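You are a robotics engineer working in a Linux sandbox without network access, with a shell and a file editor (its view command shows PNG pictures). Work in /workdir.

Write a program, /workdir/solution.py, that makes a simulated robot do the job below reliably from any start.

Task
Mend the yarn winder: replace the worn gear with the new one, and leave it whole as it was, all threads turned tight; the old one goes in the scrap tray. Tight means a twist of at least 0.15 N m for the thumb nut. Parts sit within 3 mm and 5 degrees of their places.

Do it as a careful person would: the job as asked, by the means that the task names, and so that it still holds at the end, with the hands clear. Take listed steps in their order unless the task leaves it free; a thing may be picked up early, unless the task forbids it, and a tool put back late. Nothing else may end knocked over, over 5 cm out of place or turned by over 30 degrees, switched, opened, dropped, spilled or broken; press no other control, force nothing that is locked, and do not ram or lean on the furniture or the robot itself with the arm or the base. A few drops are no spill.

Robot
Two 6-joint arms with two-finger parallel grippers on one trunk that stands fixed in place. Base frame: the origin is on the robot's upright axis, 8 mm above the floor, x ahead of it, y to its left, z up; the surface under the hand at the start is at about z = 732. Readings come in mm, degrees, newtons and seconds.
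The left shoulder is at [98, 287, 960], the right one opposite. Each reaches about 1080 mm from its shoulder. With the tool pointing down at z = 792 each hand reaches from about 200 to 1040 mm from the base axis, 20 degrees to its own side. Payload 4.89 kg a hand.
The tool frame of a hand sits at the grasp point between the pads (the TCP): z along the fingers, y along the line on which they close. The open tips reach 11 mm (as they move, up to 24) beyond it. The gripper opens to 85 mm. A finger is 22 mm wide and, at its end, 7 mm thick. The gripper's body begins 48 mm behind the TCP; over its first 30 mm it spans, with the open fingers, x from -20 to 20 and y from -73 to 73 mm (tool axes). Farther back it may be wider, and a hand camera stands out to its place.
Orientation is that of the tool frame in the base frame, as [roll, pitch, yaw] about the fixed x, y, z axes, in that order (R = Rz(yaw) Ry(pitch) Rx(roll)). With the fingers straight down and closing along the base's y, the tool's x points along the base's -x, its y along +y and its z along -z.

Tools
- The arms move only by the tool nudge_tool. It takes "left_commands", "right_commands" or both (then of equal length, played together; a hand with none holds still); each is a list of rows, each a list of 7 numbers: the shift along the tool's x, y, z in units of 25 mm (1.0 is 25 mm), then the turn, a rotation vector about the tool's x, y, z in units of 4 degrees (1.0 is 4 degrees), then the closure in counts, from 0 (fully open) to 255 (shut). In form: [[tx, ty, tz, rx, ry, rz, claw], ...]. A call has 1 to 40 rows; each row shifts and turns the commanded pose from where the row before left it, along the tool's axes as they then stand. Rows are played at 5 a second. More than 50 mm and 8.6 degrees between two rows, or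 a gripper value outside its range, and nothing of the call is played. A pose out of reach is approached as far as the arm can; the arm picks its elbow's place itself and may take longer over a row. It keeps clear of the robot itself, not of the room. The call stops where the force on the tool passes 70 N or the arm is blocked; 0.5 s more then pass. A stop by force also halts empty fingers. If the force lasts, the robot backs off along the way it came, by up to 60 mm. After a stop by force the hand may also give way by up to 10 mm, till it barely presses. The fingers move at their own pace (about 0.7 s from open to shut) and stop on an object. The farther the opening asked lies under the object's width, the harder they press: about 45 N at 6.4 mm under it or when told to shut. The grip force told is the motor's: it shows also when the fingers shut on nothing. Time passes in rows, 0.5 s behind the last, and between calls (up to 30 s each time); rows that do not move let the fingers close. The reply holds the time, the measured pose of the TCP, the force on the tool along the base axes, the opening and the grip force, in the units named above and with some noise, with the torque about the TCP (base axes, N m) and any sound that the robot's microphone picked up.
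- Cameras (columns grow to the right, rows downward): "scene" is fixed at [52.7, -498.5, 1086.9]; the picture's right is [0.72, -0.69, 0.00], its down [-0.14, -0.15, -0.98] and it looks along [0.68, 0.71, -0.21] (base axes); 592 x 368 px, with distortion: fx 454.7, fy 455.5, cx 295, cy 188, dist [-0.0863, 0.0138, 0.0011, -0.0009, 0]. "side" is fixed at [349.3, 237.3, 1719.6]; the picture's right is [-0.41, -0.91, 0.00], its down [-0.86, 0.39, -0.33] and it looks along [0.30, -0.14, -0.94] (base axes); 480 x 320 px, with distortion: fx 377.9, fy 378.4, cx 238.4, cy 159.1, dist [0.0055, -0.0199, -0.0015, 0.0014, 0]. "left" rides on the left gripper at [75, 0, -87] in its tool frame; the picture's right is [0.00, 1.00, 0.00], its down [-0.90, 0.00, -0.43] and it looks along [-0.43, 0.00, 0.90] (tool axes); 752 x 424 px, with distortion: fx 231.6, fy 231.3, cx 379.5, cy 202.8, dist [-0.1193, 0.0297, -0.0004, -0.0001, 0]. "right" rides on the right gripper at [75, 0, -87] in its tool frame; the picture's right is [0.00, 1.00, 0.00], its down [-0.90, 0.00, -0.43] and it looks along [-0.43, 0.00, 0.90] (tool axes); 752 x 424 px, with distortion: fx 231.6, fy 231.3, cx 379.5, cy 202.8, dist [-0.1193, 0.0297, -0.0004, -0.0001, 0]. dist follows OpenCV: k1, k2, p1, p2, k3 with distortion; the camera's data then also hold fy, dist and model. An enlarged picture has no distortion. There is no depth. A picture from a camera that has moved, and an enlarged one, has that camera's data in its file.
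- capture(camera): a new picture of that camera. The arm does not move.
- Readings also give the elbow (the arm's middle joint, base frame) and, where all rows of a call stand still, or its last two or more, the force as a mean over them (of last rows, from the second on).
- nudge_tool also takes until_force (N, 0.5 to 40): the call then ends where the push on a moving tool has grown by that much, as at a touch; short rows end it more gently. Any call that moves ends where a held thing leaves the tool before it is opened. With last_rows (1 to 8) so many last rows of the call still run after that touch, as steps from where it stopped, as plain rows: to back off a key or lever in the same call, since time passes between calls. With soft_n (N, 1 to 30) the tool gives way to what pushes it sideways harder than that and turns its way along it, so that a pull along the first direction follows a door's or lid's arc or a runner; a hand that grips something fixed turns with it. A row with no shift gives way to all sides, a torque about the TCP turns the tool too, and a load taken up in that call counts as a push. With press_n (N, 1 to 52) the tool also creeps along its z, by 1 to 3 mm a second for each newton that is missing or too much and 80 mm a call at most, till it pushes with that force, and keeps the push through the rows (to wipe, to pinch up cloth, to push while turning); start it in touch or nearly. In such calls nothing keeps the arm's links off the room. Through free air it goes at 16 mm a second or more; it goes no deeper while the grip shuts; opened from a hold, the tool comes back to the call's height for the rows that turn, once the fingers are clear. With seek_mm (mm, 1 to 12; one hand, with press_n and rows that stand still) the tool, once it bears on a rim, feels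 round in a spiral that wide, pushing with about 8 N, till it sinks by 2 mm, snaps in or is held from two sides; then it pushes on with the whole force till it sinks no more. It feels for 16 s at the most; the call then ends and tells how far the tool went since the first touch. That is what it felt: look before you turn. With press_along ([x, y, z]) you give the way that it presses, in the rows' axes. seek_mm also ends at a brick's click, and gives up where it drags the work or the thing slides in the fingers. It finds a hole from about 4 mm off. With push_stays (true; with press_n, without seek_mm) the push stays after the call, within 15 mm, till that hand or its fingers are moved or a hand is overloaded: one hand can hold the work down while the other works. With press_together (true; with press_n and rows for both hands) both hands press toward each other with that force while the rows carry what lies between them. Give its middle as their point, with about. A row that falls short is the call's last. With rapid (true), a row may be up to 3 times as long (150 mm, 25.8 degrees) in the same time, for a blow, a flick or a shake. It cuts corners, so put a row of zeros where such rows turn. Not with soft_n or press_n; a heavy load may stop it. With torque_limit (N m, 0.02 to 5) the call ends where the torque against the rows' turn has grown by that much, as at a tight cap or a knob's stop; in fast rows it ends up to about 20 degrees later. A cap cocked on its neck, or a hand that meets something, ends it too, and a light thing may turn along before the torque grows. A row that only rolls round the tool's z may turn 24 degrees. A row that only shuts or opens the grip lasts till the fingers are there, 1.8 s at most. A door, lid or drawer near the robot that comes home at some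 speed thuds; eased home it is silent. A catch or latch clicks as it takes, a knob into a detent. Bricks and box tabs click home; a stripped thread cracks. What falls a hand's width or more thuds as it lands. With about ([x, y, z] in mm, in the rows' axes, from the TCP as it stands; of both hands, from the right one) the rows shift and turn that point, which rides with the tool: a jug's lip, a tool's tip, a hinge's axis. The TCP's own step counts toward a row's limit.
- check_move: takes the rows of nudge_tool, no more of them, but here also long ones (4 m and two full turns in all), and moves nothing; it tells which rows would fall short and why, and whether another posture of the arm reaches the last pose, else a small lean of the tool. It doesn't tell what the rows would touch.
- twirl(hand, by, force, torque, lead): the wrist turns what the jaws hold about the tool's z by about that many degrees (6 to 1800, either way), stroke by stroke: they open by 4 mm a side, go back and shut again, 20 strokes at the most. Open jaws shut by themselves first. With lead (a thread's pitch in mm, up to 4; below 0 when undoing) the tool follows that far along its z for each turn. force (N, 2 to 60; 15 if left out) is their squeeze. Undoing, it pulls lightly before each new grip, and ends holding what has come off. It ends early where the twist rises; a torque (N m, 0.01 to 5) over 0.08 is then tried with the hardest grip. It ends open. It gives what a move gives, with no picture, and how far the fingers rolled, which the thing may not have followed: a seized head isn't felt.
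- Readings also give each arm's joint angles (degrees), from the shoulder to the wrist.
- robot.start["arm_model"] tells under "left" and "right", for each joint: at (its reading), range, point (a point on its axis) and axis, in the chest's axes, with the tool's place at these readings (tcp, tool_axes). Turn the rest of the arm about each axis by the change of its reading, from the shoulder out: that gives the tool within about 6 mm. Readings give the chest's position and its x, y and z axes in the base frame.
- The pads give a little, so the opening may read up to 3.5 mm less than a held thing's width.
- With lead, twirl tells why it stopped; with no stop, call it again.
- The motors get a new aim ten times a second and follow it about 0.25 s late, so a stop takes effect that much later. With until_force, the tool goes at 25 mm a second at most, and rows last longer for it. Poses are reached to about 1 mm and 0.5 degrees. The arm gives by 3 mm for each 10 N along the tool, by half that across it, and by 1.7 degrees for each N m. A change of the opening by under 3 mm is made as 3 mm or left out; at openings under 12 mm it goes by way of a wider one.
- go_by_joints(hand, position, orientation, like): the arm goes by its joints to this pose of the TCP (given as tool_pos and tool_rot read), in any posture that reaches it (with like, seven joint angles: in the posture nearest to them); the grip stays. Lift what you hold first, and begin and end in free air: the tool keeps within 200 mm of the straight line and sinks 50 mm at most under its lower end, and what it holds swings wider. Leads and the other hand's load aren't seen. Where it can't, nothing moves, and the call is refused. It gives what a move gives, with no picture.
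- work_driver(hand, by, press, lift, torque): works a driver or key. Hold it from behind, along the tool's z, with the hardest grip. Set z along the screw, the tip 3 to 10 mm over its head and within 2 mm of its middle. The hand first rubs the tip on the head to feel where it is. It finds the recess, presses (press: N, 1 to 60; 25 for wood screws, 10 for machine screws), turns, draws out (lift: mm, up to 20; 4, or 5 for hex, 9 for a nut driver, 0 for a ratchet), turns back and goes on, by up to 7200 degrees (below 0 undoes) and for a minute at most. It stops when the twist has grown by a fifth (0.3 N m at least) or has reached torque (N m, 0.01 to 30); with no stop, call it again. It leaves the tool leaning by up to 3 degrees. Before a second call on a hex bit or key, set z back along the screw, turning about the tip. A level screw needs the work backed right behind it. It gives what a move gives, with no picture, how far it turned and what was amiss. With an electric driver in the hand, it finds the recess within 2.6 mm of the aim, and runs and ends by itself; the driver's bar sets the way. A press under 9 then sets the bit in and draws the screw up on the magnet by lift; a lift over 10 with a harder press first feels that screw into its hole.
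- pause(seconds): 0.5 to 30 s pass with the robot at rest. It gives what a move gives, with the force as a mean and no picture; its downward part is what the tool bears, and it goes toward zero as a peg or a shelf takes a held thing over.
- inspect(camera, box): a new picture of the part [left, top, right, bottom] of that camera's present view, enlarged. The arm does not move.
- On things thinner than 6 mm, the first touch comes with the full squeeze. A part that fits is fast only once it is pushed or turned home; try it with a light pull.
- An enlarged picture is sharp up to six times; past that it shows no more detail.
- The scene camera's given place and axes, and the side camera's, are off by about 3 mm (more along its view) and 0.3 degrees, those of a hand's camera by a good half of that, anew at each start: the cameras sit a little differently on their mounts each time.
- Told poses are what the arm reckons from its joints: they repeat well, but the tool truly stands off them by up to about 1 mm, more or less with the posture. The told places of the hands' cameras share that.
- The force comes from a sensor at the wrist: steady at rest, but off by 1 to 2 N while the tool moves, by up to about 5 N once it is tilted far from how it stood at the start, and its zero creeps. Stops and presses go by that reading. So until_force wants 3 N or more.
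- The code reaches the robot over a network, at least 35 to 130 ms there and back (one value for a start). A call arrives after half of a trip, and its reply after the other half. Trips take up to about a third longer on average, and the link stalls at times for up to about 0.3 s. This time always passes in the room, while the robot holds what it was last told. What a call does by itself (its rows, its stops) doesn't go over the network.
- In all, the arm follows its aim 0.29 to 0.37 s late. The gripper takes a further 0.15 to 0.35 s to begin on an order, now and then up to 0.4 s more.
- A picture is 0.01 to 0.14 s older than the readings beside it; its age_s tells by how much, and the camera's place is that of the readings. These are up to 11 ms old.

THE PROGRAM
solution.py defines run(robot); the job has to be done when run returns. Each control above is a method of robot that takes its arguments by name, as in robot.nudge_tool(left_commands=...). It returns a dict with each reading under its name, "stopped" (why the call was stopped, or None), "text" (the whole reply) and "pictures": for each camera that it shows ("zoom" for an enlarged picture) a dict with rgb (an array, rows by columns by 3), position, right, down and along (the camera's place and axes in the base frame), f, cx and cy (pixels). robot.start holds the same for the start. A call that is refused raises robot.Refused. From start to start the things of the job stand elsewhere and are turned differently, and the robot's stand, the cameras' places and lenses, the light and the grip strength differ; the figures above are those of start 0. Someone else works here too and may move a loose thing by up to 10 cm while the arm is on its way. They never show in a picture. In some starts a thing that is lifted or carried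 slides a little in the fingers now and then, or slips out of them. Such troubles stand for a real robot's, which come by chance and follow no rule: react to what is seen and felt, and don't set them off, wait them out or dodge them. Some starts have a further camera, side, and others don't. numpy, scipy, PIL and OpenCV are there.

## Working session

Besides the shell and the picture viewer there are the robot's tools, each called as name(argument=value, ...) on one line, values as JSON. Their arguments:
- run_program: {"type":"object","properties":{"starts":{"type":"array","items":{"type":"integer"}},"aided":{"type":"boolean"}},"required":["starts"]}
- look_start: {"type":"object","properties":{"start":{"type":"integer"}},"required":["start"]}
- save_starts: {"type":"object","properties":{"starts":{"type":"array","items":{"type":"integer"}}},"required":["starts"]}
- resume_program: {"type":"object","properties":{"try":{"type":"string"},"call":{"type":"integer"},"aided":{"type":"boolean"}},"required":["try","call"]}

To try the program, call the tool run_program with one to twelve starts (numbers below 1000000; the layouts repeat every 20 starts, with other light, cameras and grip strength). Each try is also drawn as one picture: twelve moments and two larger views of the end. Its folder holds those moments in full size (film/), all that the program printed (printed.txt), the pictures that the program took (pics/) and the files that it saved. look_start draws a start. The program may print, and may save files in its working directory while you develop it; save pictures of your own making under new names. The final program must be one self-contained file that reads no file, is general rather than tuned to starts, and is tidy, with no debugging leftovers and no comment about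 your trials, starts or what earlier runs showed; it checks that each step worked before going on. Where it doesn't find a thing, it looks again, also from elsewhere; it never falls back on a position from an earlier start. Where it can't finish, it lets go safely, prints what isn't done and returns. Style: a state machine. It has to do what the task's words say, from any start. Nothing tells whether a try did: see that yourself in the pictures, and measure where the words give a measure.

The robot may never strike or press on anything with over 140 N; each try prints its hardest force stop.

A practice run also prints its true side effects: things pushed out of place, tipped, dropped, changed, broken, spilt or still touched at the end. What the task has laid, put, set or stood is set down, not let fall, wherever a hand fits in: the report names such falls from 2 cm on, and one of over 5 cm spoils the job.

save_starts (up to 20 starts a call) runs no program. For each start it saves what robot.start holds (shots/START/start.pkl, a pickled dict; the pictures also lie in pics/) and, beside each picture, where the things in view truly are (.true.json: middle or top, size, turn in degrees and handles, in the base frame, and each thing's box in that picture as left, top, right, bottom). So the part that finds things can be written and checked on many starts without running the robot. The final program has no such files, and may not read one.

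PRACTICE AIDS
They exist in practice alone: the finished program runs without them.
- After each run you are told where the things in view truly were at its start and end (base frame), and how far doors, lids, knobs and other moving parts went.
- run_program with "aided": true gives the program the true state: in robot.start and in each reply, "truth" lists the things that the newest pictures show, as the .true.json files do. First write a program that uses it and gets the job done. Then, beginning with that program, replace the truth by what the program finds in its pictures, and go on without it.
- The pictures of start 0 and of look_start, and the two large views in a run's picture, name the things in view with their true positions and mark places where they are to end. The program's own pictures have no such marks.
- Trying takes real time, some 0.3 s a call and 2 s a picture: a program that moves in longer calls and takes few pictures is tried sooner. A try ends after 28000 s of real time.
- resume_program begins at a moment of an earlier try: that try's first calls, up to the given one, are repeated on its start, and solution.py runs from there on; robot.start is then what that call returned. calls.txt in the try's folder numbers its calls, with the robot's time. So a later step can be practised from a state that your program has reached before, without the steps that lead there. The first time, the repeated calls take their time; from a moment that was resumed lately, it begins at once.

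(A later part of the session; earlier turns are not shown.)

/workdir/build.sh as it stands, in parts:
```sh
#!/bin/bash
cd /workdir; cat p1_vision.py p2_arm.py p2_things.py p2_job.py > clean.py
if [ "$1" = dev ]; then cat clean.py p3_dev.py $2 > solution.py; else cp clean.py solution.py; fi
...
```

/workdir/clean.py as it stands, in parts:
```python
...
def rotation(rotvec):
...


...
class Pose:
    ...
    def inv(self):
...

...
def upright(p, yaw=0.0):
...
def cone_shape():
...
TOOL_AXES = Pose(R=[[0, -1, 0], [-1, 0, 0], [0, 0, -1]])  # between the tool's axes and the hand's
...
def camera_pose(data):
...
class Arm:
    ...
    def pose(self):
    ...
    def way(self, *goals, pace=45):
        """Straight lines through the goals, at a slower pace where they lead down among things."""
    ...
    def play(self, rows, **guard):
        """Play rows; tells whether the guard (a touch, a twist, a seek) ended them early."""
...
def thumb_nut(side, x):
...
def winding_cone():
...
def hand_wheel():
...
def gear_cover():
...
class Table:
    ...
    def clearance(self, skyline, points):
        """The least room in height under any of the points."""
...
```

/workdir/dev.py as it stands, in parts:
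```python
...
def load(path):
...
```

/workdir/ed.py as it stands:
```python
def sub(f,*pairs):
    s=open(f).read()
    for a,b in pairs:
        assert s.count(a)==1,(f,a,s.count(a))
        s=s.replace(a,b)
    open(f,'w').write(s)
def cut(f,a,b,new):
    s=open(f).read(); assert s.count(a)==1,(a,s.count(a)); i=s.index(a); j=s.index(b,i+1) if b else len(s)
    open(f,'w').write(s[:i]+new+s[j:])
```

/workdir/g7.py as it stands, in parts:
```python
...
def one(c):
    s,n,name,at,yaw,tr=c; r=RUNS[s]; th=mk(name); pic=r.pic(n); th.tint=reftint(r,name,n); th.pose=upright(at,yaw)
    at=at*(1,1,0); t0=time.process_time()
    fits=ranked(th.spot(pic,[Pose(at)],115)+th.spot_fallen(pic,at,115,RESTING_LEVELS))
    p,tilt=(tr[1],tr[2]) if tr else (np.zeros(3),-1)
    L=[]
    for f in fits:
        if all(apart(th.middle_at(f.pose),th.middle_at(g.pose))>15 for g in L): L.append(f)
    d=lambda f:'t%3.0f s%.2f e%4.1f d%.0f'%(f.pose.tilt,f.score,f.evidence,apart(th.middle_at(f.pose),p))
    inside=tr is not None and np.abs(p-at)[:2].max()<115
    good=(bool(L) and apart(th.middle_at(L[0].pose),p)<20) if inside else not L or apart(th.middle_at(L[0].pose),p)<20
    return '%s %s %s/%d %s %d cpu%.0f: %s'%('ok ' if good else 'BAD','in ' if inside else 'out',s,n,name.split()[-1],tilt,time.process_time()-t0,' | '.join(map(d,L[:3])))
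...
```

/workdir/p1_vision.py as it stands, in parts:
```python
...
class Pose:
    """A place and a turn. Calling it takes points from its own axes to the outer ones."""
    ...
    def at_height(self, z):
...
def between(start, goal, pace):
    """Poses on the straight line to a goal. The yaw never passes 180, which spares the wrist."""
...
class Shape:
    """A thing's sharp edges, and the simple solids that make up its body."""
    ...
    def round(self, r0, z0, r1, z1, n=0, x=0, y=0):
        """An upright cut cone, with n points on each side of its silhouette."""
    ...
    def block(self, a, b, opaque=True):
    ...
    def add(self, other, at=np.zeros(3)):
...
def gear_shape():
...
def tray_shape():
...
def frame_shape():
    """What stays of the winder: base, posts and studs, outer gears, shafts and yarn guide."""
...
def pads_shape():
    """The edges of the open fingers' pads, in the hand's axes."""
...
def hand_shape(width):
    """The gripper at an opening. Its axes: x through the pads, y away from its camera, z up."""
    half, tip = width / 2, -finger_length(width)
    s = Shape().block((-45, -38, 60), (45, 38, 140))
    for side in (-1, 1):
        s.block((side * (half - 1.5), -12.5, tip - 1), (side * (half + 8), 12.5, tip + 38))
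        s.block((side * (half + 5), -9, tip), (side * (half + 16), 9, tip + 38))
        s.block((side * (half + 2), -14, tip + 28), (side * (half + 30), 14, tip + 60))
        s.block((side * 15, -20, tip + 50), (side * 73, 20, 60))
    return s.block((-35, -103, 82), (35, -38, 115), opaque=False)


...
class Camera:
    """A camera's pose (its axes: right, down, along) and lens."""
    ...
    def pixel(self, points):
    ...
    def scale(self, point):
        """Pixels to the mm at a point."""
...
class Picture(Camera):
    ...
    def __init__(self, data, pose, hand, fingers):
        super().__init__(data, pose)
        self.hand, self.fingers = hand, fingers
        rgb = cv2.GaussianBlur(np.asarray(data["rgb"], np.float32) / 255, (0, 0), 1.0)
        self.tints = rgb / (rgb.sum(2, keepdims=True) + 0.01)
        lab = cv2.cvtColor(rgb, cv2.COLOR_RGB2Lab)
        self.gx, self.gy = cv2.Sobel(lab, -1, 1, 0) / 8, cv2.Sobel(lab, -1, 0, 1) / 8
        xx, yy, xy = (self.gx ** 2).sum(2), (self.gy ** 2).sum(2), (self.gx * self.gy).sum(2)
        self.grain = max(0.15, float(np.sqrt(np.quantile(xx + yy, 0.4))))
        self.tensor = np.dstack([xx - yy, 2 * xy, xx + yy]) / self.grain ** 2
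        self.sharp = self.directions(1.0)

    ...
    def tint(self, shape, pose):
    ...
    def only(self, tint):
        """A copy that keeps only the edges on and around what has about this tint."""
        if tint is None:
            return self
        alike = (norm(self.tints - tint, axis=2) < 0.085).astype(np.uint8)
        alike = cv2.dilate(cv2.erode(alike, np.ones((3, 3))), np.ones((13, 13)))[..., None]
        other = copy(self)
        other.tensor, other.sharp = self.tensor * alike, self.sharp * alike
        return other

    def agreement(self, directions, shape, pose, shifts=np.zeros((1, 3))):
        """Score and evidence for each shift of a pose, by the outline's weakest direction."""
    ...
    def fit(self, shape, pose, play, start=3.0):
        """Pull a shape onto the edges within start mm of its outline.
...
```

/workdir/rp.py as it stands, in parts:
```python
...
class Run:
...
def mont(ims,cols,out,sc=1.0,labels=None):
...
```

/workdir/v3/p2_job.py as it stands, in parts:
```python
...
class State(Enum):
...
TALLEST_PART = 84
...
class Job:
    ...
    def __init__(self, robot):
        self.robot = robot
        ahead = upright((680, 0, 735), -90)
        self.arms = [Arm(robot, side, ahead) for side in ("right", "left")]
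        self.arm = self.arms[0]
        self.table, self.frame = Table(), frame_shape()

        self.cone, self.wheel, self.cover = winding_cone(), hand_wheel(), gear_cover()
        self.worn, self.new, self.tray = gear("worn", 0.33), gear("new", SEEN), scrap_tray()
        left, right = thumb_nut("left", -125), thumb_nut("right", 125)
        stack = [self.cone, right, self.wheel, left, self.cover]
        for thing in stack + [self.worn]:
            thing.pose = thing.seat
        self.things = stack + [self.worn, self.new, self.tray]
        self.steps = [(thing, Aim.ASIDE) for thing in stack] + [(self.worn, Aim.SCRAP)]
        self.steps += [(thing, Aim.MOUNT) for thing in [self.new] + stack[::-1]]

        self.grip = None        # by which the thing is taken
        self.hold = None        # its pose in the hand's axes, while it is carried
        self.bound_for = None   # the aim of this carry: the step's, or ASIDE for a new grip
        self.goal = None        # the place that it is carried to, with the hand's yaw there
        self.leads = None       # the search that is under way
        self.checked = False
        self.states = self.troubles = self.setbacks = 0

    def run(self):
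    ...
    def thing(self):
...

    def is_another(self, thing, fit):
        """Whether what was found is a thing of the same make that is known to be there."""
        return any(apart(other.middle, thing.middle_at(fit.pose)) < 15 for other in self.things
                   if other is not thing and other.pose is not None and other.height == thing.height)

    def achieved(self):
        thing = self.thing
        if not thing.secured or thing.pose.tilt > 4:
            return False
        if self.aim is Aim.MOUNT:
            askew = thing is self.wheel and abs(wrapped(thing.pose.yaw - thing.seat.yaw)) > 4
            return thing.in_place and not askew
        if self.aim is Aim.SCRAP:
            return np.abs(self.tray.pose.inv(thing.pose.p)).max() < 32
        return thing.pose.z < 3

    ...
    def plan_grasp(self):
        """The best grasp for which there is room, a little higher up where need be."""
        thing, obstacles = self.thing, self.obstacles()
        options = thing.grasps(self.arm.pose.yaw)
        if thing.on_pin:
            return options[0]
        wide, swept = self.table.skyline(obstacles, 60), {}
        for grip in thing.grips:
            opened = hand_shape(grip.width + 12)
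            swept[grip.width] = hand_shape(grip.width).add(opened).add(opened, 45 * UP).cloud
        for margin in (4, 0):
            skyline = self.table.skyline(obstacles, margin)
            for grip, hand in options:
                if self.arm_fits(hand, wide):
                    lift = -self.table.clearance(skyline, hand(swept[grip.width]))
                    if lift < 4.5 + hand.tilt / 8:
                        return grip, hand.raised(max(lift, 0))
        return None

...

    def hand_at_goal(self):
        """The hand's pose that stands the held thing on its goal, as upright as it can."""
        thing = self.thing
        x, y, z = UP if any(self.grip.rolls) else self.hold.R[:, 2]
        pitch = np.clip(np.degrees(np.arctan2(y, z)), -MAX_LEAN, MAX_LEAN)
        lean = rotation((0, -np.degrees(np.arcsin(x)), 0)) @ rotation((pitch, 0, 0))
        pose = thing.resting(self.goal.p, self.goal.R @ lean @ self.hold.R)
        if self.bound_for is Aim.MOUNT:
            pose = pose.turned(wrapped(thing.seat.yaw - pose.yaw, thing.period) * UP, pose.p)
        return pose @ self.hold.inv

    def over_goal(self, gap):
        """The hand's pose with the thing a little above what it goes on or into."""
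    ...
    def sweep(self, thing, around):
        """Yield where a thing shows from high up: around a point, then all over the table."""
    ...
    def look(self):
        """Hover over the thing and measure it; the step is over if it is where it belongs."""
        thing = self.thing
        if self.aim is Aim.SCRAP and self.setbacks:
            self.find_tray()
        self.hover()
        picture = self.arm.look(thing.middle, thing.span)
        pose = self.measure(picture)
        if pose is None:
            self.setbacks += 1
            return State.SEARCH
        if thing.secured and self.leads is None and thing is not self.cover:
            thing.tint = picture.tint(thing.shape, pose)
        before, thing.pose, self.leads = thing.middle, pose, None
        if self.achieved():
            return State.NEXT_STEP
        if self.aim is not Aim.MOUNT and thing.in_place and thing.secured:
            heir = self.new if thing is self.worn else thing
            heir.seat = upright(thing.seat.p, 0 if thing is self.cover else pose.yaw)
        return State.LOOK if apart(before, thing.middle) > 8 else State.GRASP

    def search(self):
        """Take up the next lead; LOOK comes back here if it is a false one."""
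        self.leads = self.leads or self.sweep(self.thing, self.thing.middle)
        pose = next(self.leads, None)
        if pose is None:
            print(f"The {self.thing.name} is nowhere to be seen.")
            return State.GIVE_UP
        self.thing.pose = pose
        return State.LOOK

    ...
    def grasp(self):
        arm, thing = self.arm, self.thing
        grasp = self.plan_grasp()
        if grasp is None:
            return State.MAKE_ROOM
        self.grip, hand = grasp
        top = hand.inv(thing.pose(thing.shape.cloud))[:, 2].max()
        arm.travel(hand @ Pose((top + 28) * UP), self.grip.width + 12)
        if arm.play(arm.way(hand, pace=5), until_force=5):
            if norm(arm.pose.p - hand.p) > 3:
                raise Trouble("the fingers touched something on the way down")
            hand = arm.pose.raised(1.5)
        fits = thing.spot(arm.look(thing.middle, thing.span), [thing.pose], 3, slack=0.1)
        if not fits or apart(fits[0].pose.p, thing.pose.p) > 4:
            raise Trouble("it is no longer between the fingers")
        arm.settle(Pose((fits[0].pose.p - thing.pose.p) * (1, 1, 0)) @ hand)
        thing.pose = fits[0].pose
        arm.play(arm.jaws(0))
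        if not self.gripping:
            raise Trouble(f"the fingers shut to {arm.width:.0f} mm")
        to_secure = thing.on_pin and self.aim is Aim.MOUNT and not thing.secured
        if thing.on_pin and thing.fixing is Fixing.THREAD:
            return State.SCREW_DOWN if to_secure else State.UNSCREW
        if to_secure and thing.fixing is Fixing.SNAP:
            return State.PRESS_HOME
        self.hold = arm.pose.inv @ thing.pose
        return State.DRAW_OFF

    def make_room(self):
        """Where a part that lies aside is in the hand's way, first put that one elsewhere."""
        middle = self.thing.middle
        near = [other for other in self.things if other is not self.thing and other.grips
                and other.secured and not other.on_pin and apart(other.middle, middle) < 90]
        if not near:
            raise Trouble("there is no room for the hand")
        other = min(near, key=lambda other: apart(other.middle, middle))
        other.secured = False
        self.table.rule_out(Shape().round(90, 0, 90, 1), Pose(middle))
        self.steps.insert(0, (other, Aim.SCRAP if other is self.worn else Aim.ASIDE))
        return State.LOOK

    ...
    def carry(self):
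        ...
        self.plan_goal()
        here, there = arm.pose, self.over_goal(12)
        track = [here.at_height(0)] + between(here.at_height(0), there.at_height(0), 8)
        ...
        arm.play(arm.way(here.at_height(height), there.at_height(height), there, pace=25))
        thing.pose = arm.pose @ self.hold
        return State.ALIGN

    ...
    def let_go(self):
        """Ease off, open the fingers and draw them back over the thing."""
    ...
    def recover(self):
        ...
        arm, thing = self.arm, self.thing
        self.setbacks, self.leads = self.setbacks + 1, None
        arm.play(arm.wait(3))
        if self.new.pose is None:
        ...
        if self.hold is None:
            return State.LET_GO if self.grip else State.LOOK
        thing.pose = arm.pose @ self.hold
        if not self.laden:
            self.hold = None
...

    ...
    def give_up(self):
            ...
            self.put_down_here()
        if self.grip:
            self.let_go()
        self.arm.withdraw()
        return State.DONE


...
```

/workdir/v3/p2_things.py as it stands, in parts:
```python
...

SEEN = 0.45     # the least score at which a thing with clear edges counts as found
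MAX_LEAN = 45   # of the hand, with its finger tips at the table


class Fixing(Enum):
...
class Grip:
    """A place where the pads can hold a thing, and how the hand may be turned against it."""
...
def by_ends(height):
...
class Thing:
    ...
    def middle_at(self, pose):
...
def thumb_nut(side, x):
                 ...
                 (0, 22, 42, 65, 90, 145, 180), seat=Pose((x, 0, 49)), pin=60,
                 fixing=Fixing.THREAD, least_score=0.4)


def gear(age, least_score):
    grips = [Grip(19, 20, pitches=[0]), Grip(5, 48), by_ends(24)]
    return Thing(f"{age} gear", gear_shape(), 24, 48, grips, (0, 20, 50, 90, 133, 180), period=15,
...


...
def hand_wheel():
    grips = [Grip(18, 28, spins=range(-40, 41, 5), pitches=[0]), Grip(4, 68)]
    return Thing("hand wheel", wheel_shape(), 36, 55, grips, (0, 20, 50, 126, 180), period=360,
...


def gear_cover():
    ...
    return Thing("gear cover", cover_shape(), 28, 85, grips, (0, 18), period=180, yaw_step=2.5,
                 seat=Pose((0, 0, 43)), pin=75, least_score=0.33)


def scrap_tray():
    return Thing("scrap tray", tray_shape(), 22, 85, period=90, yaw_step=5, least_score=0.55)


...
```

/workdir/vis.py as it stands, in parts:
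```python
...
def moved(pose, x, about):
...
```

```bash
cd /workdir && export OMP_NUM_THREADS=1 OPENBLAS_NUM_THREADS=1 && cat > g10.py <<'E'
# new scores for all stored finds by shape size
from ds import *
import collections
S=collections.defaultdict(list)
def winder():
    s=Shape().add(frame_shape())
    for t in (winding_cone(),thumb_nut('r',125),hand_wheel(),thumb_nut('l',-125),gear_cover()): s.add(t.shape,t.seat.p)
    return s
SH={len(s.points):(n,s) for n,s in dict(tray=tray_shape(),pads=pads_shape(),winder=winder(),gear=gear_shape()).items()}
print({k:v[0] for k,v in SH.items()})
for d in sorted(glob.glob('runs/018_*'))+sorted(glob.glob('runs/017_*')):
    r=Run(d)
    for n,e in sorted(r.P.items())[:12]:
        for k,f in enumerate(e['finds']):
            key=f[0] if f[0] in SH else (max(SH) if f[0]>900 else None)
            if key:
                pic=r.pic(n)
                if SH[key][0]=='pads': pic.fingers=Shape()
                S[SH[key][0]].append((f[3],pic.agreement(pic.sharp,SH[key][1],Pose(f[1],f[2]))[0,0]))
for k,v in S.items(): print(k,' '.join('%.2f>%.2f'%x for x in sorted(v)))
E
python3 g10.py
sed -i 's/at=at\*(1,1,0); t0=time.process_time()/at=at*(1,1,0); t0=time.process_time(); pic=pic.only(th.tint); th.least_score=0.15/' g7.py
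nohup python3 g7.py > g7.out 2>&1 &
```

```text
{80: 'tray', 122: 'pads', 1354: 'winder', 408: 'gear'}
winder 0.68>0.63 0.71>0.66 0.71>0.68 0.72>0.67 0.72>0.68 0.72>0.67 0.73>0.70 0.73>0.69 0.73>0.66 0.73>0.71 0.73>0.69 0.74>0.72 0.74>0.71 0.74>0.71 0.74>0.71 0.75>0.72 0.75>0.73 0.75>0.74 0.75>0.73 0.76>0.72 0.76>0.71 0.77>0.75 0.77>0.75 0.79>0.75 0.79>0.74 0.79>0.72 0.79>0.78 0.80>0.78 0.80>0.79 0.80>0.72 0.80>0.71 0.80>0.79 0.81>0.79 0.81>0.77 0.81>0.77 0.81>0.70 0.81>0.77 0.82>0.77 0.82>0.73 0.82>0.73 0.82>0.79 0.82>0.78 0.82>0.78 0.82>0.72 0.82>0.79 0.83>0.74 0.83>0.82 0.84>0.77 0.84>0.79 0.84>0.80 0.85>0.81 0.85>0.81
pads 0.91>0.89 0.91>0.86 0.92>0.91 0.92>0.88 0.93>0.86 0.93>0.83 0.93>0.89 0.93>0.89 0.94>0.90 0.94>0.89 0.94>0.88 0.94>0.88 0.94>0.88 0.94>0.93 0.94>0.91 0.94>0.88 0.94>0.91 0.94>0.88 0.94>0.93 0.94>0.89 0.94>0.89 0.95>0.90 0.96>0.94 0.96>0.95 0.96>0.95 0.96>0.93 0.96>0.95 0.97>0.96 0.97>0.94 0.97>0.95 0.97>0.95 0.97>0.97 0.97>0.96 0.97>0.96
tray 0.97>0.96 0.97>0.97 0.98>0.97 0.98>0.97 0.98>0.98 0.98>0.97 0.98>0.97 0.98>0.98 0.98>0.97 0.98>0.97 0.98>0.98 0.98>0.98 0.99>0.98 0.99>0.98 0.99>0.98 0.99>0.98 0.99>0.98 0.99>0.99
gear 0.03>-0.15 0.07>0.01 0.16>0.03 0.17>-0.00 0.17>0.02 0.19>0.12 0.53>0.41 0.59>0.50 0.60>0.54 0.61>0.53 0.64>0.57 0.64>0.55 0.64>0.60 0.72>0.70
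```

```bash
cd /workdir && grep -n "TRUTH winding" runs/018_start102/log.txt | tail -2; tail -40 runs/018_start102/log.txt | cut -c1-210; cat g7.out
```

```text
25:  TRUTH winding cone [55.4 -0.2 92. ] tilt 0 | believed [54.3  0.  91.6] tilt 0
50:  TRUTH winding cone [224.8 -60.5  42. ] tilt 0 | believed [224.5 -60.2  41.7] tilt 0
RECOVER  right thumb nut MOUNT t1491
     #502 r t1493 n3 (138.8 -104.2 47.8|-34.9 7.3 -48.8) w37.5 F [-2.8, -0.8, -2.8] T -0.21  
LET_GO  right thumb nut MOUNT t1493
     #503 r t1494 n2 (143.6 -101.9 55.4|-35.1 7.4 -48.8) w38.0 F [-2.9, -0.9, -3.7] T -0.24  
LOOK  right thumb nut MOUNT t1494
     #504 r t1499 n23 (116.3 -118.2 67.9|-0.0 -0.2 0.1) w59.6 F [-0.3, -0.4, -0.6] T -0.01  
     @505 fallen span20 cpu7.4 [117 -119 13 tilt 94 s0.49 e5.6] [117 -119 13 tilt 94 s0.49 e5.6]
  TRUTH thumb nut [ 117.4 -119.1   13.3] tilt 90 | believed [ 116.7 -119.    13.3] tilt 94
GRASP  right thumb nut MOUNT t1499
     #506 r t1512 n22 (135.9 -104.4 49.2|-34.7 4.9 -47.8) w37.5 F [-2.4, -0.3, -3.4] T -0.14  
     #507 r t1513 n4 (133.8 -106.4 46.4|-34.5 4.8 -47.8) w37.5 F [-3.0, -0.6, -2.8] T -0.21 {'until_force': 5} stopped in row 3 (right) TOUCH
  !!TROUBLE Trouble('the fingers touched something on the way down')
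RECOVER  right thumb nut MOUNT t1513
     #508 r t1514 n3 (134.0 -106.3 46.5|-34.5 4.9 -47.3) w38.0 F [-2.5, -0.6, -3.6] T -0.17  
LET_GO  right thumb nut MOUNT t1514
     #509 r t1515 n2 (139.5 -102.3 55.7|-34.5 4.9 -47.3) w38.0 F [-2.3, -0.3, -3.9] T -0.16  
LOOK  right thumb nut MOUNT t1515
     #510 r t1523 n32 (116.2 -118.6 67.8|-0.1 -0.0 69.8) w59.6 F [-0.5, -0.3, -0.6] T 0.0  
     @511 fallen span20 cpu7.8 [117 -119 13 tilt 90 s0.52 e4.8] [117 -119 13 tilt 90 s0.52 e4.8]
  TRUTH thumb nut [ 117.4 -119.1   13.3] tilt 90 | believed [ 116.9 -118.7   12.8] tilt 90
GRASP  right thumb nut MOUNT t1523
     #512 r t1538 n32 (135.9 -105.8 48.9|-35.2 3.6 -48.7) w37.5 F [-2.0, -0.7, -3.5] T -0.14  
     #513 r t1539 n4 (133.4 -106.3 46.6|-35.1 3.6 -48.7) w38.0 F [-2.4, -0.2, -2.6] T -0.15 {'until_force': 5} stopped in row 3 (right) TOUCH
  !!TROUBLE Trouble('the fingers touched something on the way down')
RECOVER  right thumb nut MOUNT t1539
     #514 r t1540 n3 (133.7 -106.2 47.1|-35.4 3.7 -48.6) w38.0 F [-2.3, -0.3, -1.6] T -0.15  
LET_GO  right thumb nut MOUNT t1540
     #515 r t1541 n2 (138.5 -102.8 55.5|-35.7 3.8 -48.7) w38.0 F [-2.6, -0.8, -4.0] T -0.2  
LOOK  right thumb nut MOUNT t1541
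     #516 r t1546 n20 (116.8 -119.2 67.4|0.3 -0.1 -69.9) w60.0 F [-0.1, -0.6, -0.6] T 0.0  
     @517 fallen span20 cpu7.2 [117 -118 13 tilt 90 s0.51 e5.9] [117 -118 13 tilt 90 s0.51 e5.9] [122 -115 11 tilt 55 s0.41 e4.2] [122 -115 11 tilt 54 s0.40 e4.1]
  TRUTH thumb nut [ 117.4 -119.1   13.3] tilt 90 | believed [ 117.3 -118.2   12.8] tilt 90
GRASP  right thumb nut MOUNT t1546
     #518 r t1558 n18 (137.4 -104.8 48.4|-35.3 6.2 -49.2) w37.5 F [-2.6, -0.5, -3.1] T -0.17  
     #519 r t1559 n4 (137.0 -104.7 47.8|-35.1 6.1 -49.1) w38.0 F [-2.8, -0.6, -3.6] T -0.18 {'until_force': 5} stopped in row 2 (right) TOUCH
  !!TROUBLE Trouble('the fingers touched something on the way down')
GIVE_UP  right thumb nut MOUNT t1559
LET_GO  right thumb nut MOUNT t1559
     #520 r t1560 n2 (142.2 -101.9 56.5|-35.3 6.2 -49.1) w38.0 F [-2.4, -0.6, -4.2] T -0.16  
     #521 r t1564 n17 (525.0 -269.1 300.6|0.0 -0.1 0.1) w37.5 F [-0.3, 0.1, -0.9] T -0.01  
```

```bash
cd /workdir && python3 - <<'E'
from clean import *
h=upright((133.8,-106.4,46.4),-47.8)@Pose(R=rotation((-34.5,4.8,0)))
c=Pose((224.8,-60.5,0))(cone_shape().cloud)
q=h.inv(c); top=q[c[:,2]>80]
print(top.min(0),top.max(0), h.R[:,2])
print(q[np.argsort(np.hypot(q[:,0],q[:,1]))[:3]])
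E
grep -n "TOUCH" runs/018_start102/log.txt | tail -12 | cut -c1-170; grep -n "TRUTH hand wheel" runs/018_start102/log.txt | tail -1;  grep -h "TOUCH" runs/018_start10[0134]/log.txt | grep "until_force': 5" | cut -c1-170
```

```text
[10.79767206 50.55178308 81.5005527 ] [32.70119499 68.6691911  94.03981048] [0.47196447 0.32170206 0.82082722]
[[16.58915925 51.3628261  77.55966763]
 [16.52872353 51.387252   77.57070712]
 [18.45448353 50.74190659 77.3105876 ]]
667:     #416 r t1175 n7 (14.5 -120.1 22.4|-0.0 -0.5 -0.3) w46.7 F [-0.2, -0.5, -0.7] T -0.01 {'until_force': 4} stopped in row 6 (right) TOUCH
695:     #434 r t1201 n12 (279.8 88.6 40.3|0.2 0.1 -0.3) w20.0 F [-0.3, -0.2, -0.5] T 0.0 {'until_force': 4} stopped in row 12 (right) TOUCH
754:     #465 r t1354 n13 (108.2 -130.1 25.0|-44.6 0.3 130.1) w26.0 F [1.0, -0.5, 1.3] T -0.02 {'until_force': 4} stopped in row 12 (right) TOUCH
763:     #471 r t1380 n4 (137.1 -105.0 50.6|-36.7 6.7 -50.4) w37.5 F [-2.5, -0.7, -3.7] T -0.19 {'until_force': 5} stopped in row 2 (right) TOUCH
775:     #477 r t1402 n5 (138.1 -104.9 47.9|-34.8 7.3 -49.1) w38.0 F [-2.6, -1.0, -2.5] T -0.19 {'until_force': 5} stopped in row 3 (right) TOUCH
787:     #483 r t1423 n4 (137.3 -104.7 51.2|-36.5 9.3 -47.9) w37.5 F [-2.6, -1.0, -2.7] T -0.22 {'until_force': 5} stopped in row 2 (right) TOUCH
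799:     #489 r t1449 n4 (134.2 -105.4 47.6|-35.0 5.2 -48.9) w37.5 F [-2.4, -0.7, -4.0] T -0.17 {'until_force': 5} stopped in row 3 (right) TOUCH
811:     #495 r t1469 n4 (136.2 -104.4 50.5|-36.8 6.0 -49.7) w37.5 F [-2.8, -0.7, -3.9] T -0.21 {'until_force': 5} stopped in row 2 (right) TOUCH
823:     #501 r t1491 n5 (138.6 -104.1 47.4|-34.7 7.3 -48.7) w37.5 F [-2.5, -0.3, -3.1] T -0.15 {'until_force': 5} stopped in row 3 (right) TOUCH
835:     #507 r t1513 n4 (133.8 -106.4 46.4|-34.5 4.8 -47.8) w37.5 F [-3.0, -0.6, -2.8] T -0.21 {'until_force': 5} stopped in row 3 (right) TOUCH
847:     #513 r t1539 n4 (133.4 -106.3 46.6|-35.1 3.6 -48.7) w38.0 F [-2.4, -0.2, -2.6] T -0.15 {'until_force': 5} stopped in row 3 (right) TOUCH
859:     #519 r t1559 n4 (137.0 -104.7 47.8|-35.1 6.1 -49.1) w38.0 F [-2.8, -0.6, -3.6] T -0.18 {'until_force': 5} stopped in row 2 (right) TOUCH
531:  TRUTH hand wheel [-53.   -0.5  68.1] tilt 0 | believed [-54.1  -0.2  67.9] tilt 0
```

```bash
cd /workdir && ls runs/018_start102 runs/018_start102/film; sed -n 756,778p runs/018_start102/log.txt | cut -c1-200; grep "frames" runs/018_start102/log.txt; cat g7.out
```

```text
runs/018_start102:
calls.txt
film
film.png
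log.txt
pics
pics.pkl
printed.txt
solution.py

runs/018_start102/film:
00_0s.png
01_46s.png
02_106s.png
03_153s.png
04_219s.png
05_313s.png
06_520s.png
07_753s.png
08_928s.png
09_1124s.png
10_1401s.png
11_1564s.png
     #466 r t1356 n4 (92.0 -144.2 46.6|-44.6 0.3 130.1) w38.0 F [0.8, -1.0, 0.5] T 0.02  
LOOK  right thumb nut MOUNT t1356
     #468 r t1366 n46 (119.4 -119.7 72.1|-0.0 -0.1 -70.2) w59.6 F [-0.6, -0.5, -0.8] T -0.01  
     @469 fallen span20 cpu8.3 [117 -119 13 tilt 94 s0.51 e6.1] [117 -118 13 tilt 90 s0.49 e5.7]
  TRUTH thumb nut [ 117.4 -119.1   13.3] tilt 90 | believed [ 116.8 -118.7   13.2] tilt 94
GRASP  right thumb nut MOUNT t1366
     #470 r t1379 n18 (137.6 -104.8 51.1|-37.1 6.7 -50.3) w37.5 F [-5.9, 1.0, 6.8] T -0.33  
     #471 r t1380 n4 (137.1 -105.0 50.6|-36.7 6.7 -50.4) w37.5 F [-2.5, -0.7, -3.7] T -0.19 {'until_force': 5} stopped in row 2 (right) TOUCH
  !!TROUBLE Trouble('the fingers touched something on the way down')
RECOVER  right thumb nut MOUNT t1380
     #472 r t1382 n3 (137.2 -105.1 51.1|-37.0 6.7 -50.4) w37.5 F [-2.5, -0.7, -4.0] T -0.18  
LET_GO  right thumb nut MOUNT t1382
     #473 r t1383 n2 (143.0 -102.0 58.8|-37.1 6.7 -50.3) w38.0 F [-2.7, -0.6, -4.1] T -0.19  
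LOOK  right thumb nut MOUNT t1383
     #474 r t1388 n24 (115.9 -118.4 67.6|0.0 0.0 0.1) w59.6 F [-0.4, -0.2, -0.9] T -0.01  
     @475 fallen span20 cpu7.5 [117 -118 13 tilt 90 s0.52 e5.7] [117 -119 13 tilt 95 s0.49 e5.6]
  TRUTH thumb nut [ 117.4 -119.1   13.3] tilt 90 | believed [ 117.1 -118.2   12.8] tilt 90
GRASP  right thumb nut MOUNT t1388
     #476 r t1401 n22 (138.4 -104.8 48.1|-35.0 7.4 -49.1) w37.5 F [-2.1, -0.6, -2.1] T -0.15  
     #477 r t1402 n5 (138.1 -104.9 47.9|-34.8 7.3 -49.1) w38.0 F [-2.6, -1.0, -2.5] T -0.19 {'until_force': 5} stopped in row 3 (right) TOUCH
  !!TROUBLE Trouble('the fingers touched something on the way down')
RECOVER  right thumb nut MOUNT t1402
     #478 r t1403 n3 (138.3 -104.8 48.1|-35.0 7.4 -49.2) w38.0 F [-2.4, -1.4, -2.4] T -0.21  
   frames [('(643.7 57.8 733.7|0.0 0.0 -82.0)', array([ 0.13, -0.94, -1.53])), ('(643.7 57.8 733.7|0.0 0.0 -82.0)', array([0., 0., 0.]))]
```

View /workdir/runs/018_start102/film/10_1401s.png

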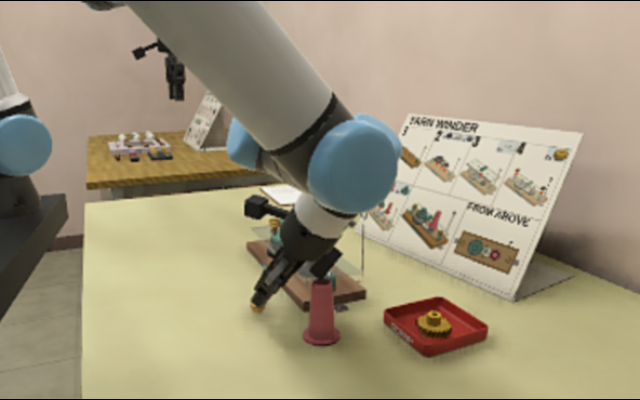

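```bash
cd /workdir && ls shots | head -30; python3 - <<'E'
from rp import *
import pickle,glob
ims=[]
im=np.array(Image.open('runs/018_start102/film/10_1401s.png').convert('RGB'))[170:350,220:400]
ims.append(cv2.resize(im,(500,500),interpolation=cv2.INTER_CUBIC))
for f in sorted(glob.glob('shots/*/start.pkl')):
    st=pickle.load(open(f,'rb'))
    for cam in ('scene','left','right'):
      d=st['pictures'][cam]; C=Camera(d,camera_pose(d))
      for side in ('left','right'):
        if side==cam: continue
        h=Pose(st[side+'_tool_pos'],Rotation.from_euler('xyz',st[side+'_tool_rot'],degrees=True).as_matrix())@TOOL_AXES
        p=h((0,40,85)); px=C.pixel(p); q=C.pose.inv(p)
        if q[2]>50 and (px>30).all() and (px<C.size-30).all(): print(f,cam,side,px.round(),round(C.scale(p),2),h.inv(C.pose.p).round())
mont(ims,1,'pics/v.png')
E
```

```text
0
1
10
11
12
13
14
15
16
17
18
19
2
3
4
5
6
7
8
9
shots/0/start.pkl scene left [158.  33.] 0.49 [ 901. -429.  -42.]
shots/1/start.pkl scene left [271.  39.] 0.8 [-541. -241.   76.]
shots/10/start.pkl scene left [218.  47.] 0.96 [-396. -277.   16.]
shots/10/start.pkl scene right [398.  58.] 0.45 [-1034.  -278.   -38.]
shots/11/start.pkl scene left [231.  38.] 0.78 [-371. -462.  134.]
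shots/11/start.pkl scene right [376.  38.] 0.48 [-828. -570.  163.]
shots/12/start.pkl scene left [233.  49.] 0.45 [ 890. -497.   63.]
shots/14/start.pkl scene left [231.  55.] 0.45 [ 896. -556.    5.]
shots/15/start.pkl scene left [249.  90.] 0.58 [-631. -447.  239.]
shots/15/start.pkl scene right [367.  75.] 0.39 [-1130.  -445.   279.]
shots/16/start.pkl scene right [340.  41.] 0.72 [ 457. -392.  137.]
shots/17/start.pkl scene left [195.  69.] 0.49 [ 734. -603.  244.]
shots/17/start.pkl scene right [414.  95.] 0.62 [ 287. -670.  249.]
shots/18/start.pkl scene left [119.  42.] 0.93 [-201. -477.  121.]
shots/19/start.pkl scene left [177.  51.] 0.44 [ 858. -663.  136.]
shots/19/start.pkl scene right [419.  69.] 0.62 [ 285. -685.  148.]
shots/3/start.pkl scene left [189.  72.] 0.36 [1175. -614.   96.]
shots/3/start.pkl scene right [388.  95.] 0.48 [ 603. -760.  140.]
shots/4/start.pkl scene left [190.  80.] 0.38 [1148. -499.  130.]
shots/4/start.pkl scene right [297.  82.] 0.51 [ 736. -537.  128.]
shots/5/start.pkl scene left [208.  94.] 0.55 [-349. -747.  234.]
shots/5/start.pkl scene right [397.  86.] 0.42 [-826. -737.  260.]
shots/6/start.pkl scene left [278.  79.] 0.34 [1339. -321.  231.]
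shots/6/start.pkl scene right [282.  60.] 0.52 [ 892. -210.  146.]
shots/7/start.pkl scene left [180.  56.] 0.48 [1006. -156.   85.]
shots/7/start.pkl scene right [325.  50.] 0.72 [ 592. -278.   78.]
shots/8/start.pkl scene right [292.  65.] 0.47 [-817. -435.  128.]
shots/9/start.pkl scene left [202.  58.] 0.5 [ 783. -554.   26.]
shots/9/start.pkl scene right [412.  77.] 0.69 [ 330. -588.   71.]
```

View /workdir/pics/v.png

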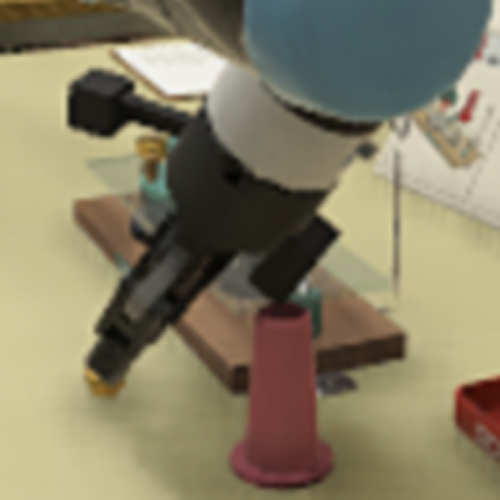

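```bash
cd /workdir && python3 - <<'E'
from rp import *
import pickle,glob
ims=[]
for s,side,plane in ((7,'right','yz'),(10,'left','yz'),(1,'left','yz'),(17,'right','xz')):
    st=pickle.load(open(f'shots/{s}/start.pkl','rb'))
    d=st['pictures']['scene']; C=Camera(d,camera_pose(d))
    h=Pose(st[side+'_tool_pos'],Rotation.from_euler('xyz',st[side+'_tool_rot'],degrees=True).as_matrix())@TOOL_AXES
    c=C.pixel(h((0,0,85))); R=int(125*C.scale(h.p)); S=480/(2*R)
    im=cv2.copyMakeBorder(np.array(d['rgb'],np.uint8),300,300,300,300,cv2.BORDER_CONSTANT)
    x0,y0=int(c[0])-R,int(c[1])-R
    im=cv2.resize(im[y0+300:y0+300+2*R,x0+300:x0+300+2*R],(480,480),interpolation=cv2.INTER_CUBIC)
    im=np.clip(255*(im/255.)**0.6,0,255).astype(np.uint8)
    P=lambda p:tuple(int(v) for v in (C.pixel(h(p))-(x0,y0)+.5)*S)
    for a in range(-120,121,20):
        for z in range(0,181,20):
            cv2.circle(im,P((0,a,z)),2,(255,0,0) if a==0 or z==100 else (0,255,0),-1)
    ims.append(im)
mont(ims,4,'pics/v.png')
E
```

```text
(no output)
```

View /workdir/pics/v.png

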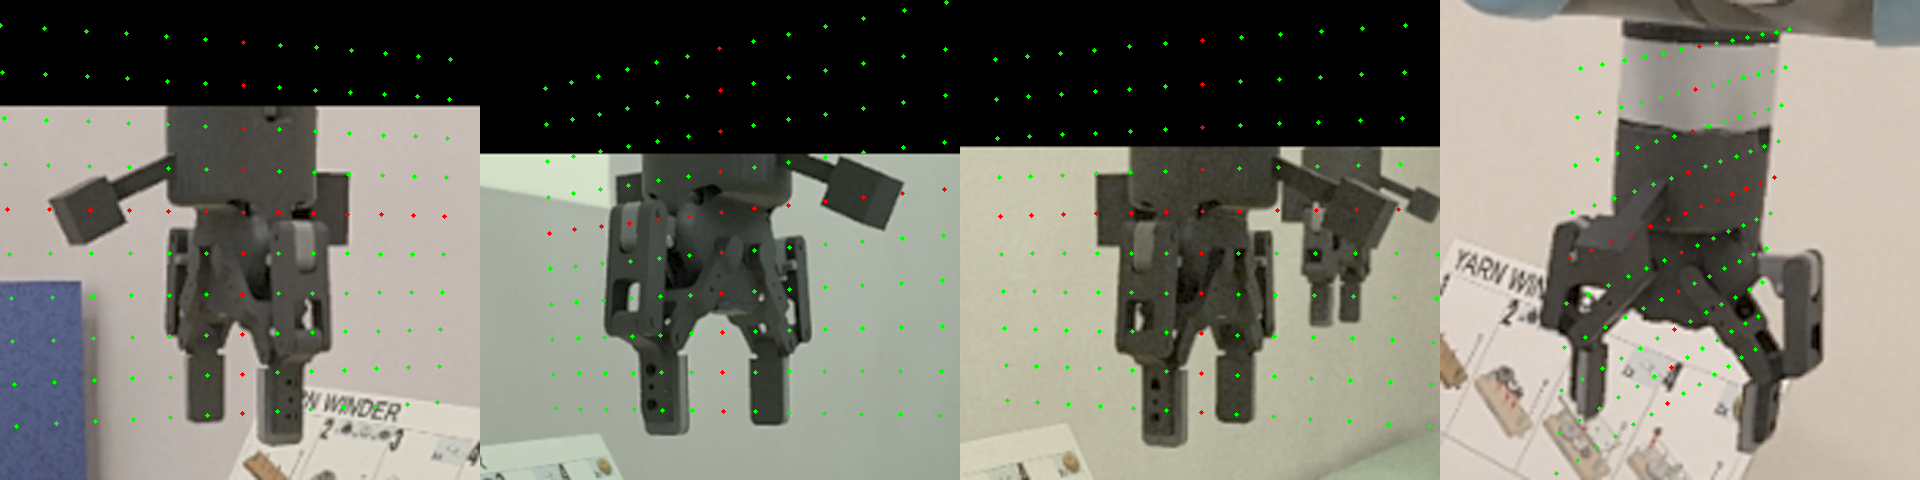

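```bash
cd /workdir && python3 - <<'E'
from ed import *
sub('p1_vision.py',
("s = Shape().block((-45, -38, 60), (45, 38, 140))","s = Shape().block((-45, -38, 60), (45, 38, 180)).block((-22, 38, 78), (22, 64, 125))"),
("        lab = cv2.cvtColor(rgb","        self.glare = rgb.max(2) > 0.95\n        lab = cv2.cvtColor(rgb"),
('''"""A copy that keeps only the edges on and around what has about this tint."""''','''"""A copy that keeps only the edges on and around what glares or has about this tint."""'''),
("alike = (norm(self.tints - tint, axis=2) < 0.085).astype(np.uint8)","alike = (self.glare | (norm(self.tints - tint, axis=2) < 0.085)).astype(np.uint8)"))
sub('p2_things.py',
("SEEN = 0.45     #","SEEN = 0.4      #"),
("least_score=0.4)","least_score=0.33)"),
("least_score=0.33)\n\n\ndef scrap","least_score=0.26)\n\n\ndef scrap"),
("least_score=0.55","least_score=0.5"),
("grips = [Grip(19, 20, pitches=[0]), Grip(5, 48), by_ends(24)]","grips = [Grip(19, 20, pitches=[0]), Grip(21, 20, pitches=SLANTS), Grip(5, 48), by_ends(24)]"),
("grips = [Grip(18, 28, spins=range(-40, 41, 5), pitches=[0]), Grip(4, 68)]","grips = [Grip(18, 28, range(-40, 41, 5), [0]), Grip(22, 28, (-20, 0, 20, 160, 180, 200), SLANTS),\n             Grip(4, 68)]"),
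("of the hand, with its finger tips at the table\n","of the hand, with its finger tips at the table\nSLANTS = range(-30, 31, 5)\n"))
sub('p2_job.py',
('gear("worn", 0.33), gear("new", SEEN)','gear("worn", 0.26), gear("new", SEEN)'),
("        self.leads = None       # the search that is under way\n","        self.leads = None       # the search that is under way, until the thing is gripped\n        self.blocked = []       # turns of the hand with which it has met something in this step\n"),
)
cut('p2_job.py','    def is_another','    def achieved','''    def is_another(self, thing, fit):
        """Whether what was found is another small part that is known to be there."""
        others = [t for t in self.things if t.pose is not None and t not in (thing, self.cover, self.tray)]
        return any(norm((t.middle - thing.middle_at(fit.pose)) * (1, 1, 0.6)) < 15 for t in others)

''')
E
cat g7.out
```

```text
(no output)
```

```bash
cd /workdir && python3 - <<'E'
from ed import *
sub('p2_job.py',
("        self.blocked = []       # turns of the hand with which it has met something in this step\n","        self.tried = []         # the hand's poses in the grasps that have failed since then\n"),
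("        self.leads = None       # the search that is under way, until the thing is gripped\n","        self.leads = None       # the search that has been under way since the last good grasp\n"),
('''        """The best grasp for which there is room, a little higher up where need be."""''','''        """The best untried grasp for which there is room, a little higher up where need be."""'''),
("            return options[0]\n","            return options[0]\n        options.sort(key=lambda option: sum(np.sum(option[1].R * q.R) > 2.8 for q in self.tried))\n"),
("        before, thing.pose, self.leads = thing.middle, pose, None\n","        before, thing.pose = thing.middle, pose\n"),
('''        self.leads = self.leads or self.sweep(self.thing, self.thing.middle)
        pose = next(self.leads, None)
''','''        leads, self.leads = self.leads or self.sweep(self.thing, self.thing.middle), None
        pose = next(leads, None)
'''),
("        self.thing.pose = pose\n        return State.LOOK","        self.thing.pose, self.leads = pose, leads\n        return State.LOOK"),
("        self.grip, hand = grasp\n","        self.grip, hand = grasp\n        self.tried.append(hand)\n"),
("        to_secure = thing","        self.leads, self.tried = None, []\n        to_secure = thing"),
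("        other.secured = False\n","        other.secured, self.leads, self.tried = False, None, []\n"),
("        self.troubles = self.setbacks = 0\n        if len","        self.troubles, self.setbacks, self.leads, self.tried = 0, 0, None, []\n        if len"),
("        self.setbacks, self.leads = self.setbacks + 1, None\n","        self.setbacks += 1\n"),
("            return State.LET_GO if self.grip else State.LOOK\n",'''            if self.grip:
                self.let_go()
            false_lead = self.leads and self.troubles % 3 == 0
            return State.SEARCH if false_lead else State.LOOK
'''),
("    def hand_at_goal(self):",'''    def plan_route(self, there):
        """The lowest way for the held thing: straight, or round a corner."""
        here, obstacles = self.arm.pose, self.obstacles()
        skyline = np.maximum(self.table.skyline(obstacles, 8), TALLEST_PART)
        load = np.vstack([hand_shape(self.arm.width).cloud, self.hold(self.thing.shape.cloud)])
        routes = []
        for share in (0.5, (1, 0, 0), (0, 1, 0)):
            stops = [here, Pose(here.p + share * (there.p - here.p), here.R), there]
            track = [here] + between(*stops[:2], 8) + between(*stops[1:], 8)
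            height = 12 - min(self.table.clearance(skyline, q.at_height(0)(load)) for q in track)
            routes.append((height + 5 * len(routes), [stop.at_height(height) for stop in stops]))
        return min(routes, key=lambda route: route[0])[1] + [there]

    def hand_at_goal(self):'''))
cut('p2_job.py',"        here, there = arm.pose, self.over_goal(12)","        thing.pose = arm.pose @ self.hold\n        return State.ALIGN","        arm.play(arm.way(*self.plan_route(self.over_goal(12)), pace=25))\n")
E
sleep 420; cat g7.out
```

```text
(no output)
```

```bash
cd /workdir && python3 - <<'E'
from ed import *
cut('p2_job.py',"    def plan_route","    def hand_at_goal",'''    def plan_route(self, there):
        """The lowest way for the held thing, straight or round a corner, even if parts have moved."""
        here = self.arm.pose
        skyline = np.maximum(self.table.skyline(self.obstacles(), 8), TALLEST_PART)
        load = np.vstack([hand_shape(self.arm.width).cloud, self.hold(self.thing.shape.cloud)])

        def route(*stops):
            track = [here] + [q for a, b in zip(stops, stops[1:]) for q in between(a, b, 8)]
            height = 12 - min(self.table.clearance(skyline, q.at_height(0)(load)) for q in track)
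            return [stop.at_height(height) for stop in stops] + [there]

        corners = [Pose(axis * (there.p - here.p)) @ here for axis in np.eye(3)[:2]]
        routes = [route(here, there)] + [route(here, corner, there) for corner in corners]
        return min(routes, key=lambda stops: stops[0].z + 10 * len(stops))

''')
E
sleep 200; cat g7.out
```

```text
ok  in  108/33 cone 99 cpu10: t100 s0.73 e 7.6 d1 | t 31 s0.39 e 4.2 d18 | t 73 s0.36 e 3.0 d113
ok  in  108/63 nut 90 cpu29: t 93 s0.41 e 4.5 d1
ok  in  108/83 wheel 17 cpu22: t 17 s0.73 e 9.8 d1 | t124 s0.40 e 4.0 d29
BAD out 110/34 cone 99 cpu6: t 21 s0.29 e 3.2 d378 | t 77 s0.36 e 3.1 d397
BAD out 111/33 cone 99 cpu15: t 86 s0.30 e 3.2 d123 | t 27 s0.30 e 3.1 d116 | t 83 s0.27 e 2.8 d80
ok  out 111/65 nut 180 cpu17: t 28 s0.54 e 5.8 d13
ok  in  111/138 cover 12 cpu29: t 12 s0.72 e 7.4 d0
ok  in  111/177 gear 174 cpu45: t168 s0.55 e 7.6 d5 | t 23 s0.26 e 4.0 d87 | t 13 s0.21 e 3.3 d31
ok  in  112/41 cone 99 cpu10: t103 s0.64 e 5.6 d1 | t 21 s0.27 e 3.5 d18 | t 25 s0.31 e 3.3 d17
ok  in  112/70 nut 22 cpu31: t 22 s0.74 e 7.7 d7
ok  in  112/160 gear 180 cpu30: t 80 s0.16 e 1.7 d10
BAD out 113/31 cone 99 cpu14: t 68 s0.28 e 2.9 d389 | t 29 s0.24 e 2.9 d422 | t 66 s0.26 e 2.8 d373
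ok  out 113/63 nut 90 cpu11: 
ok  out 113/147 gear 133 cpu9: 
ok  in  113/197 cover 18 cpu29: t 19 s0.65 e 6.9 d2 | t 19 s0.23 e 2.7 d140 | t 17 s0.17 e 1.8 d111
ok  out 114/32 cone 99 cpu14: t115 s0.58 e 4.2 d5 | t 13 s0.17 e 1.8 d55 | t 70 s0.19 e 1.7 d70
ok  out 114/62 nut 90 cpu7: 
ok  in  114/82 wheel 56 cpu20: t 56 s0.65 e 7.9 d0 | t125 s0.47 e 4.9 d24 | t141 s0.19 e 1.8 d121
ok  in  114/111 nut 180 cpu27: t173 s0.62 e 7.4 d1
ok  in  114/129 cover 16 cpu30: t 15 s0.59 e 6.2 d0 | t  0 s0.15 e 1.6 d117
ok  out 115/33 cone 99 cpu14: t100 s0.80 e 8.6 d3 | t 19 s0.48 e 5.2 d18 | t 72 s0.35 e 3.6 d79
ok  in  115/109 nut 180 cpu19: t  0 s0.75 e 7.6 d2
ok  in  115/150 gear 54 cpu30: t 58 s0.32 e 4.9 d2
ok  in  115/173 gear 133 cpu49: t134 s0.39 e 5.5 d1 | t 20 s0.32 e 5.0 d212 | t 14 s0.27 e 4.2 d167
BAD out 116/27 cone 99 cpu9: t 15 s0.29 e 3.3 d253 | t 61 s0.29 e 3.0 d222
BAD out 116/60 nut 90 cpu35: t  7 s0.21 e 2.2 d530 | t 49 s0.18 e 1.8 d565
ok  in  116/79 wheel 126 cpu28: t126 s0.79 e 8.3 d1 | t  0 s0.15 e 2.0 d187
ok  in  116/166 gear 20 cpu46: t 19 s0.59 e 9.2 d1 | t 10 s0.35 e 5.5 d79
BAD out 117/46 cone 99 cpu16: t 27 s0.32 e 3.5 d141 | t 85 s0.32 e 3.4 d141 | t 94 s0.31 e 2.6 d233
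ok  in  117/131 nut 180 cpu31: t175 s0.71 e 9.0 d1 | t  0 s0.16 e 1.6 d90
ok  in  117/149 cover 5 cpu31: t  5 s0.65 e 7.2 d1 | t 12 s0.16 e 2.0 d134
ok  in  117/168 gear 103 cpu44: t 92 s0.48 e 5.0 d7 | t 34 s0.29 e 4.5 d113
ok  in  118/31 cone 99 cpu11: t101 s0.70 e 7.0 d1 | t 30 s0.23 e 2.4 d18
BAD out 118/60 nut -1 cpu19: t175 s0.76 e 9.2 d243
BAD out 118/76 wheel -1 cpu26: t  2 s0.84 e10.8 d225 | t 49 s0.40 e 5.3 d225
BAD out 118/99 nut -1 cpu30: t  4 s0.77 e 7.9 d212
ok  out 118/114 cover -1 cpu30: t  3 s0.59 e 6.2 d2 | t  0 s0.24 e 2.5 d24 | t  0 s0.23 e 2.5 d24
ok  in  100/211 gear 0 cpu38: t 12 s0.36 e 5.6 d8
BAD out 101/171 gear 133 cpu46: t 14 s0.21 e 3.3 d222 | t 12 s0.21 e 3.3 d176 | t165 s0.23 e 3.1 d18
ok  in  102/198 nut 180 cpu35: t  5 s0.75 e 7.7 d1 | t  0 s0.16 e 1.6 d63
ok  in  103/60 nut 90 cpu34: t 17 s0.25 e 2.8 d5 | t 79 s0.22 e 2.2 d14 | t  0 s0.16 e 1.6 d64
ok  in  104/91 nut 173 cpu28: t167 s0.71 e 8.7 d3
ok  out 105/73 nut 90 cpu7: 
ok  in  106/114 nut 144 cpu38: t170 s0.64 e 7.8 d3 | t  0 s0.15 e 1.5 d131
ok  in  107/62 nut 180 cpu31: t  0 s0.71 e 7.2 d1
```

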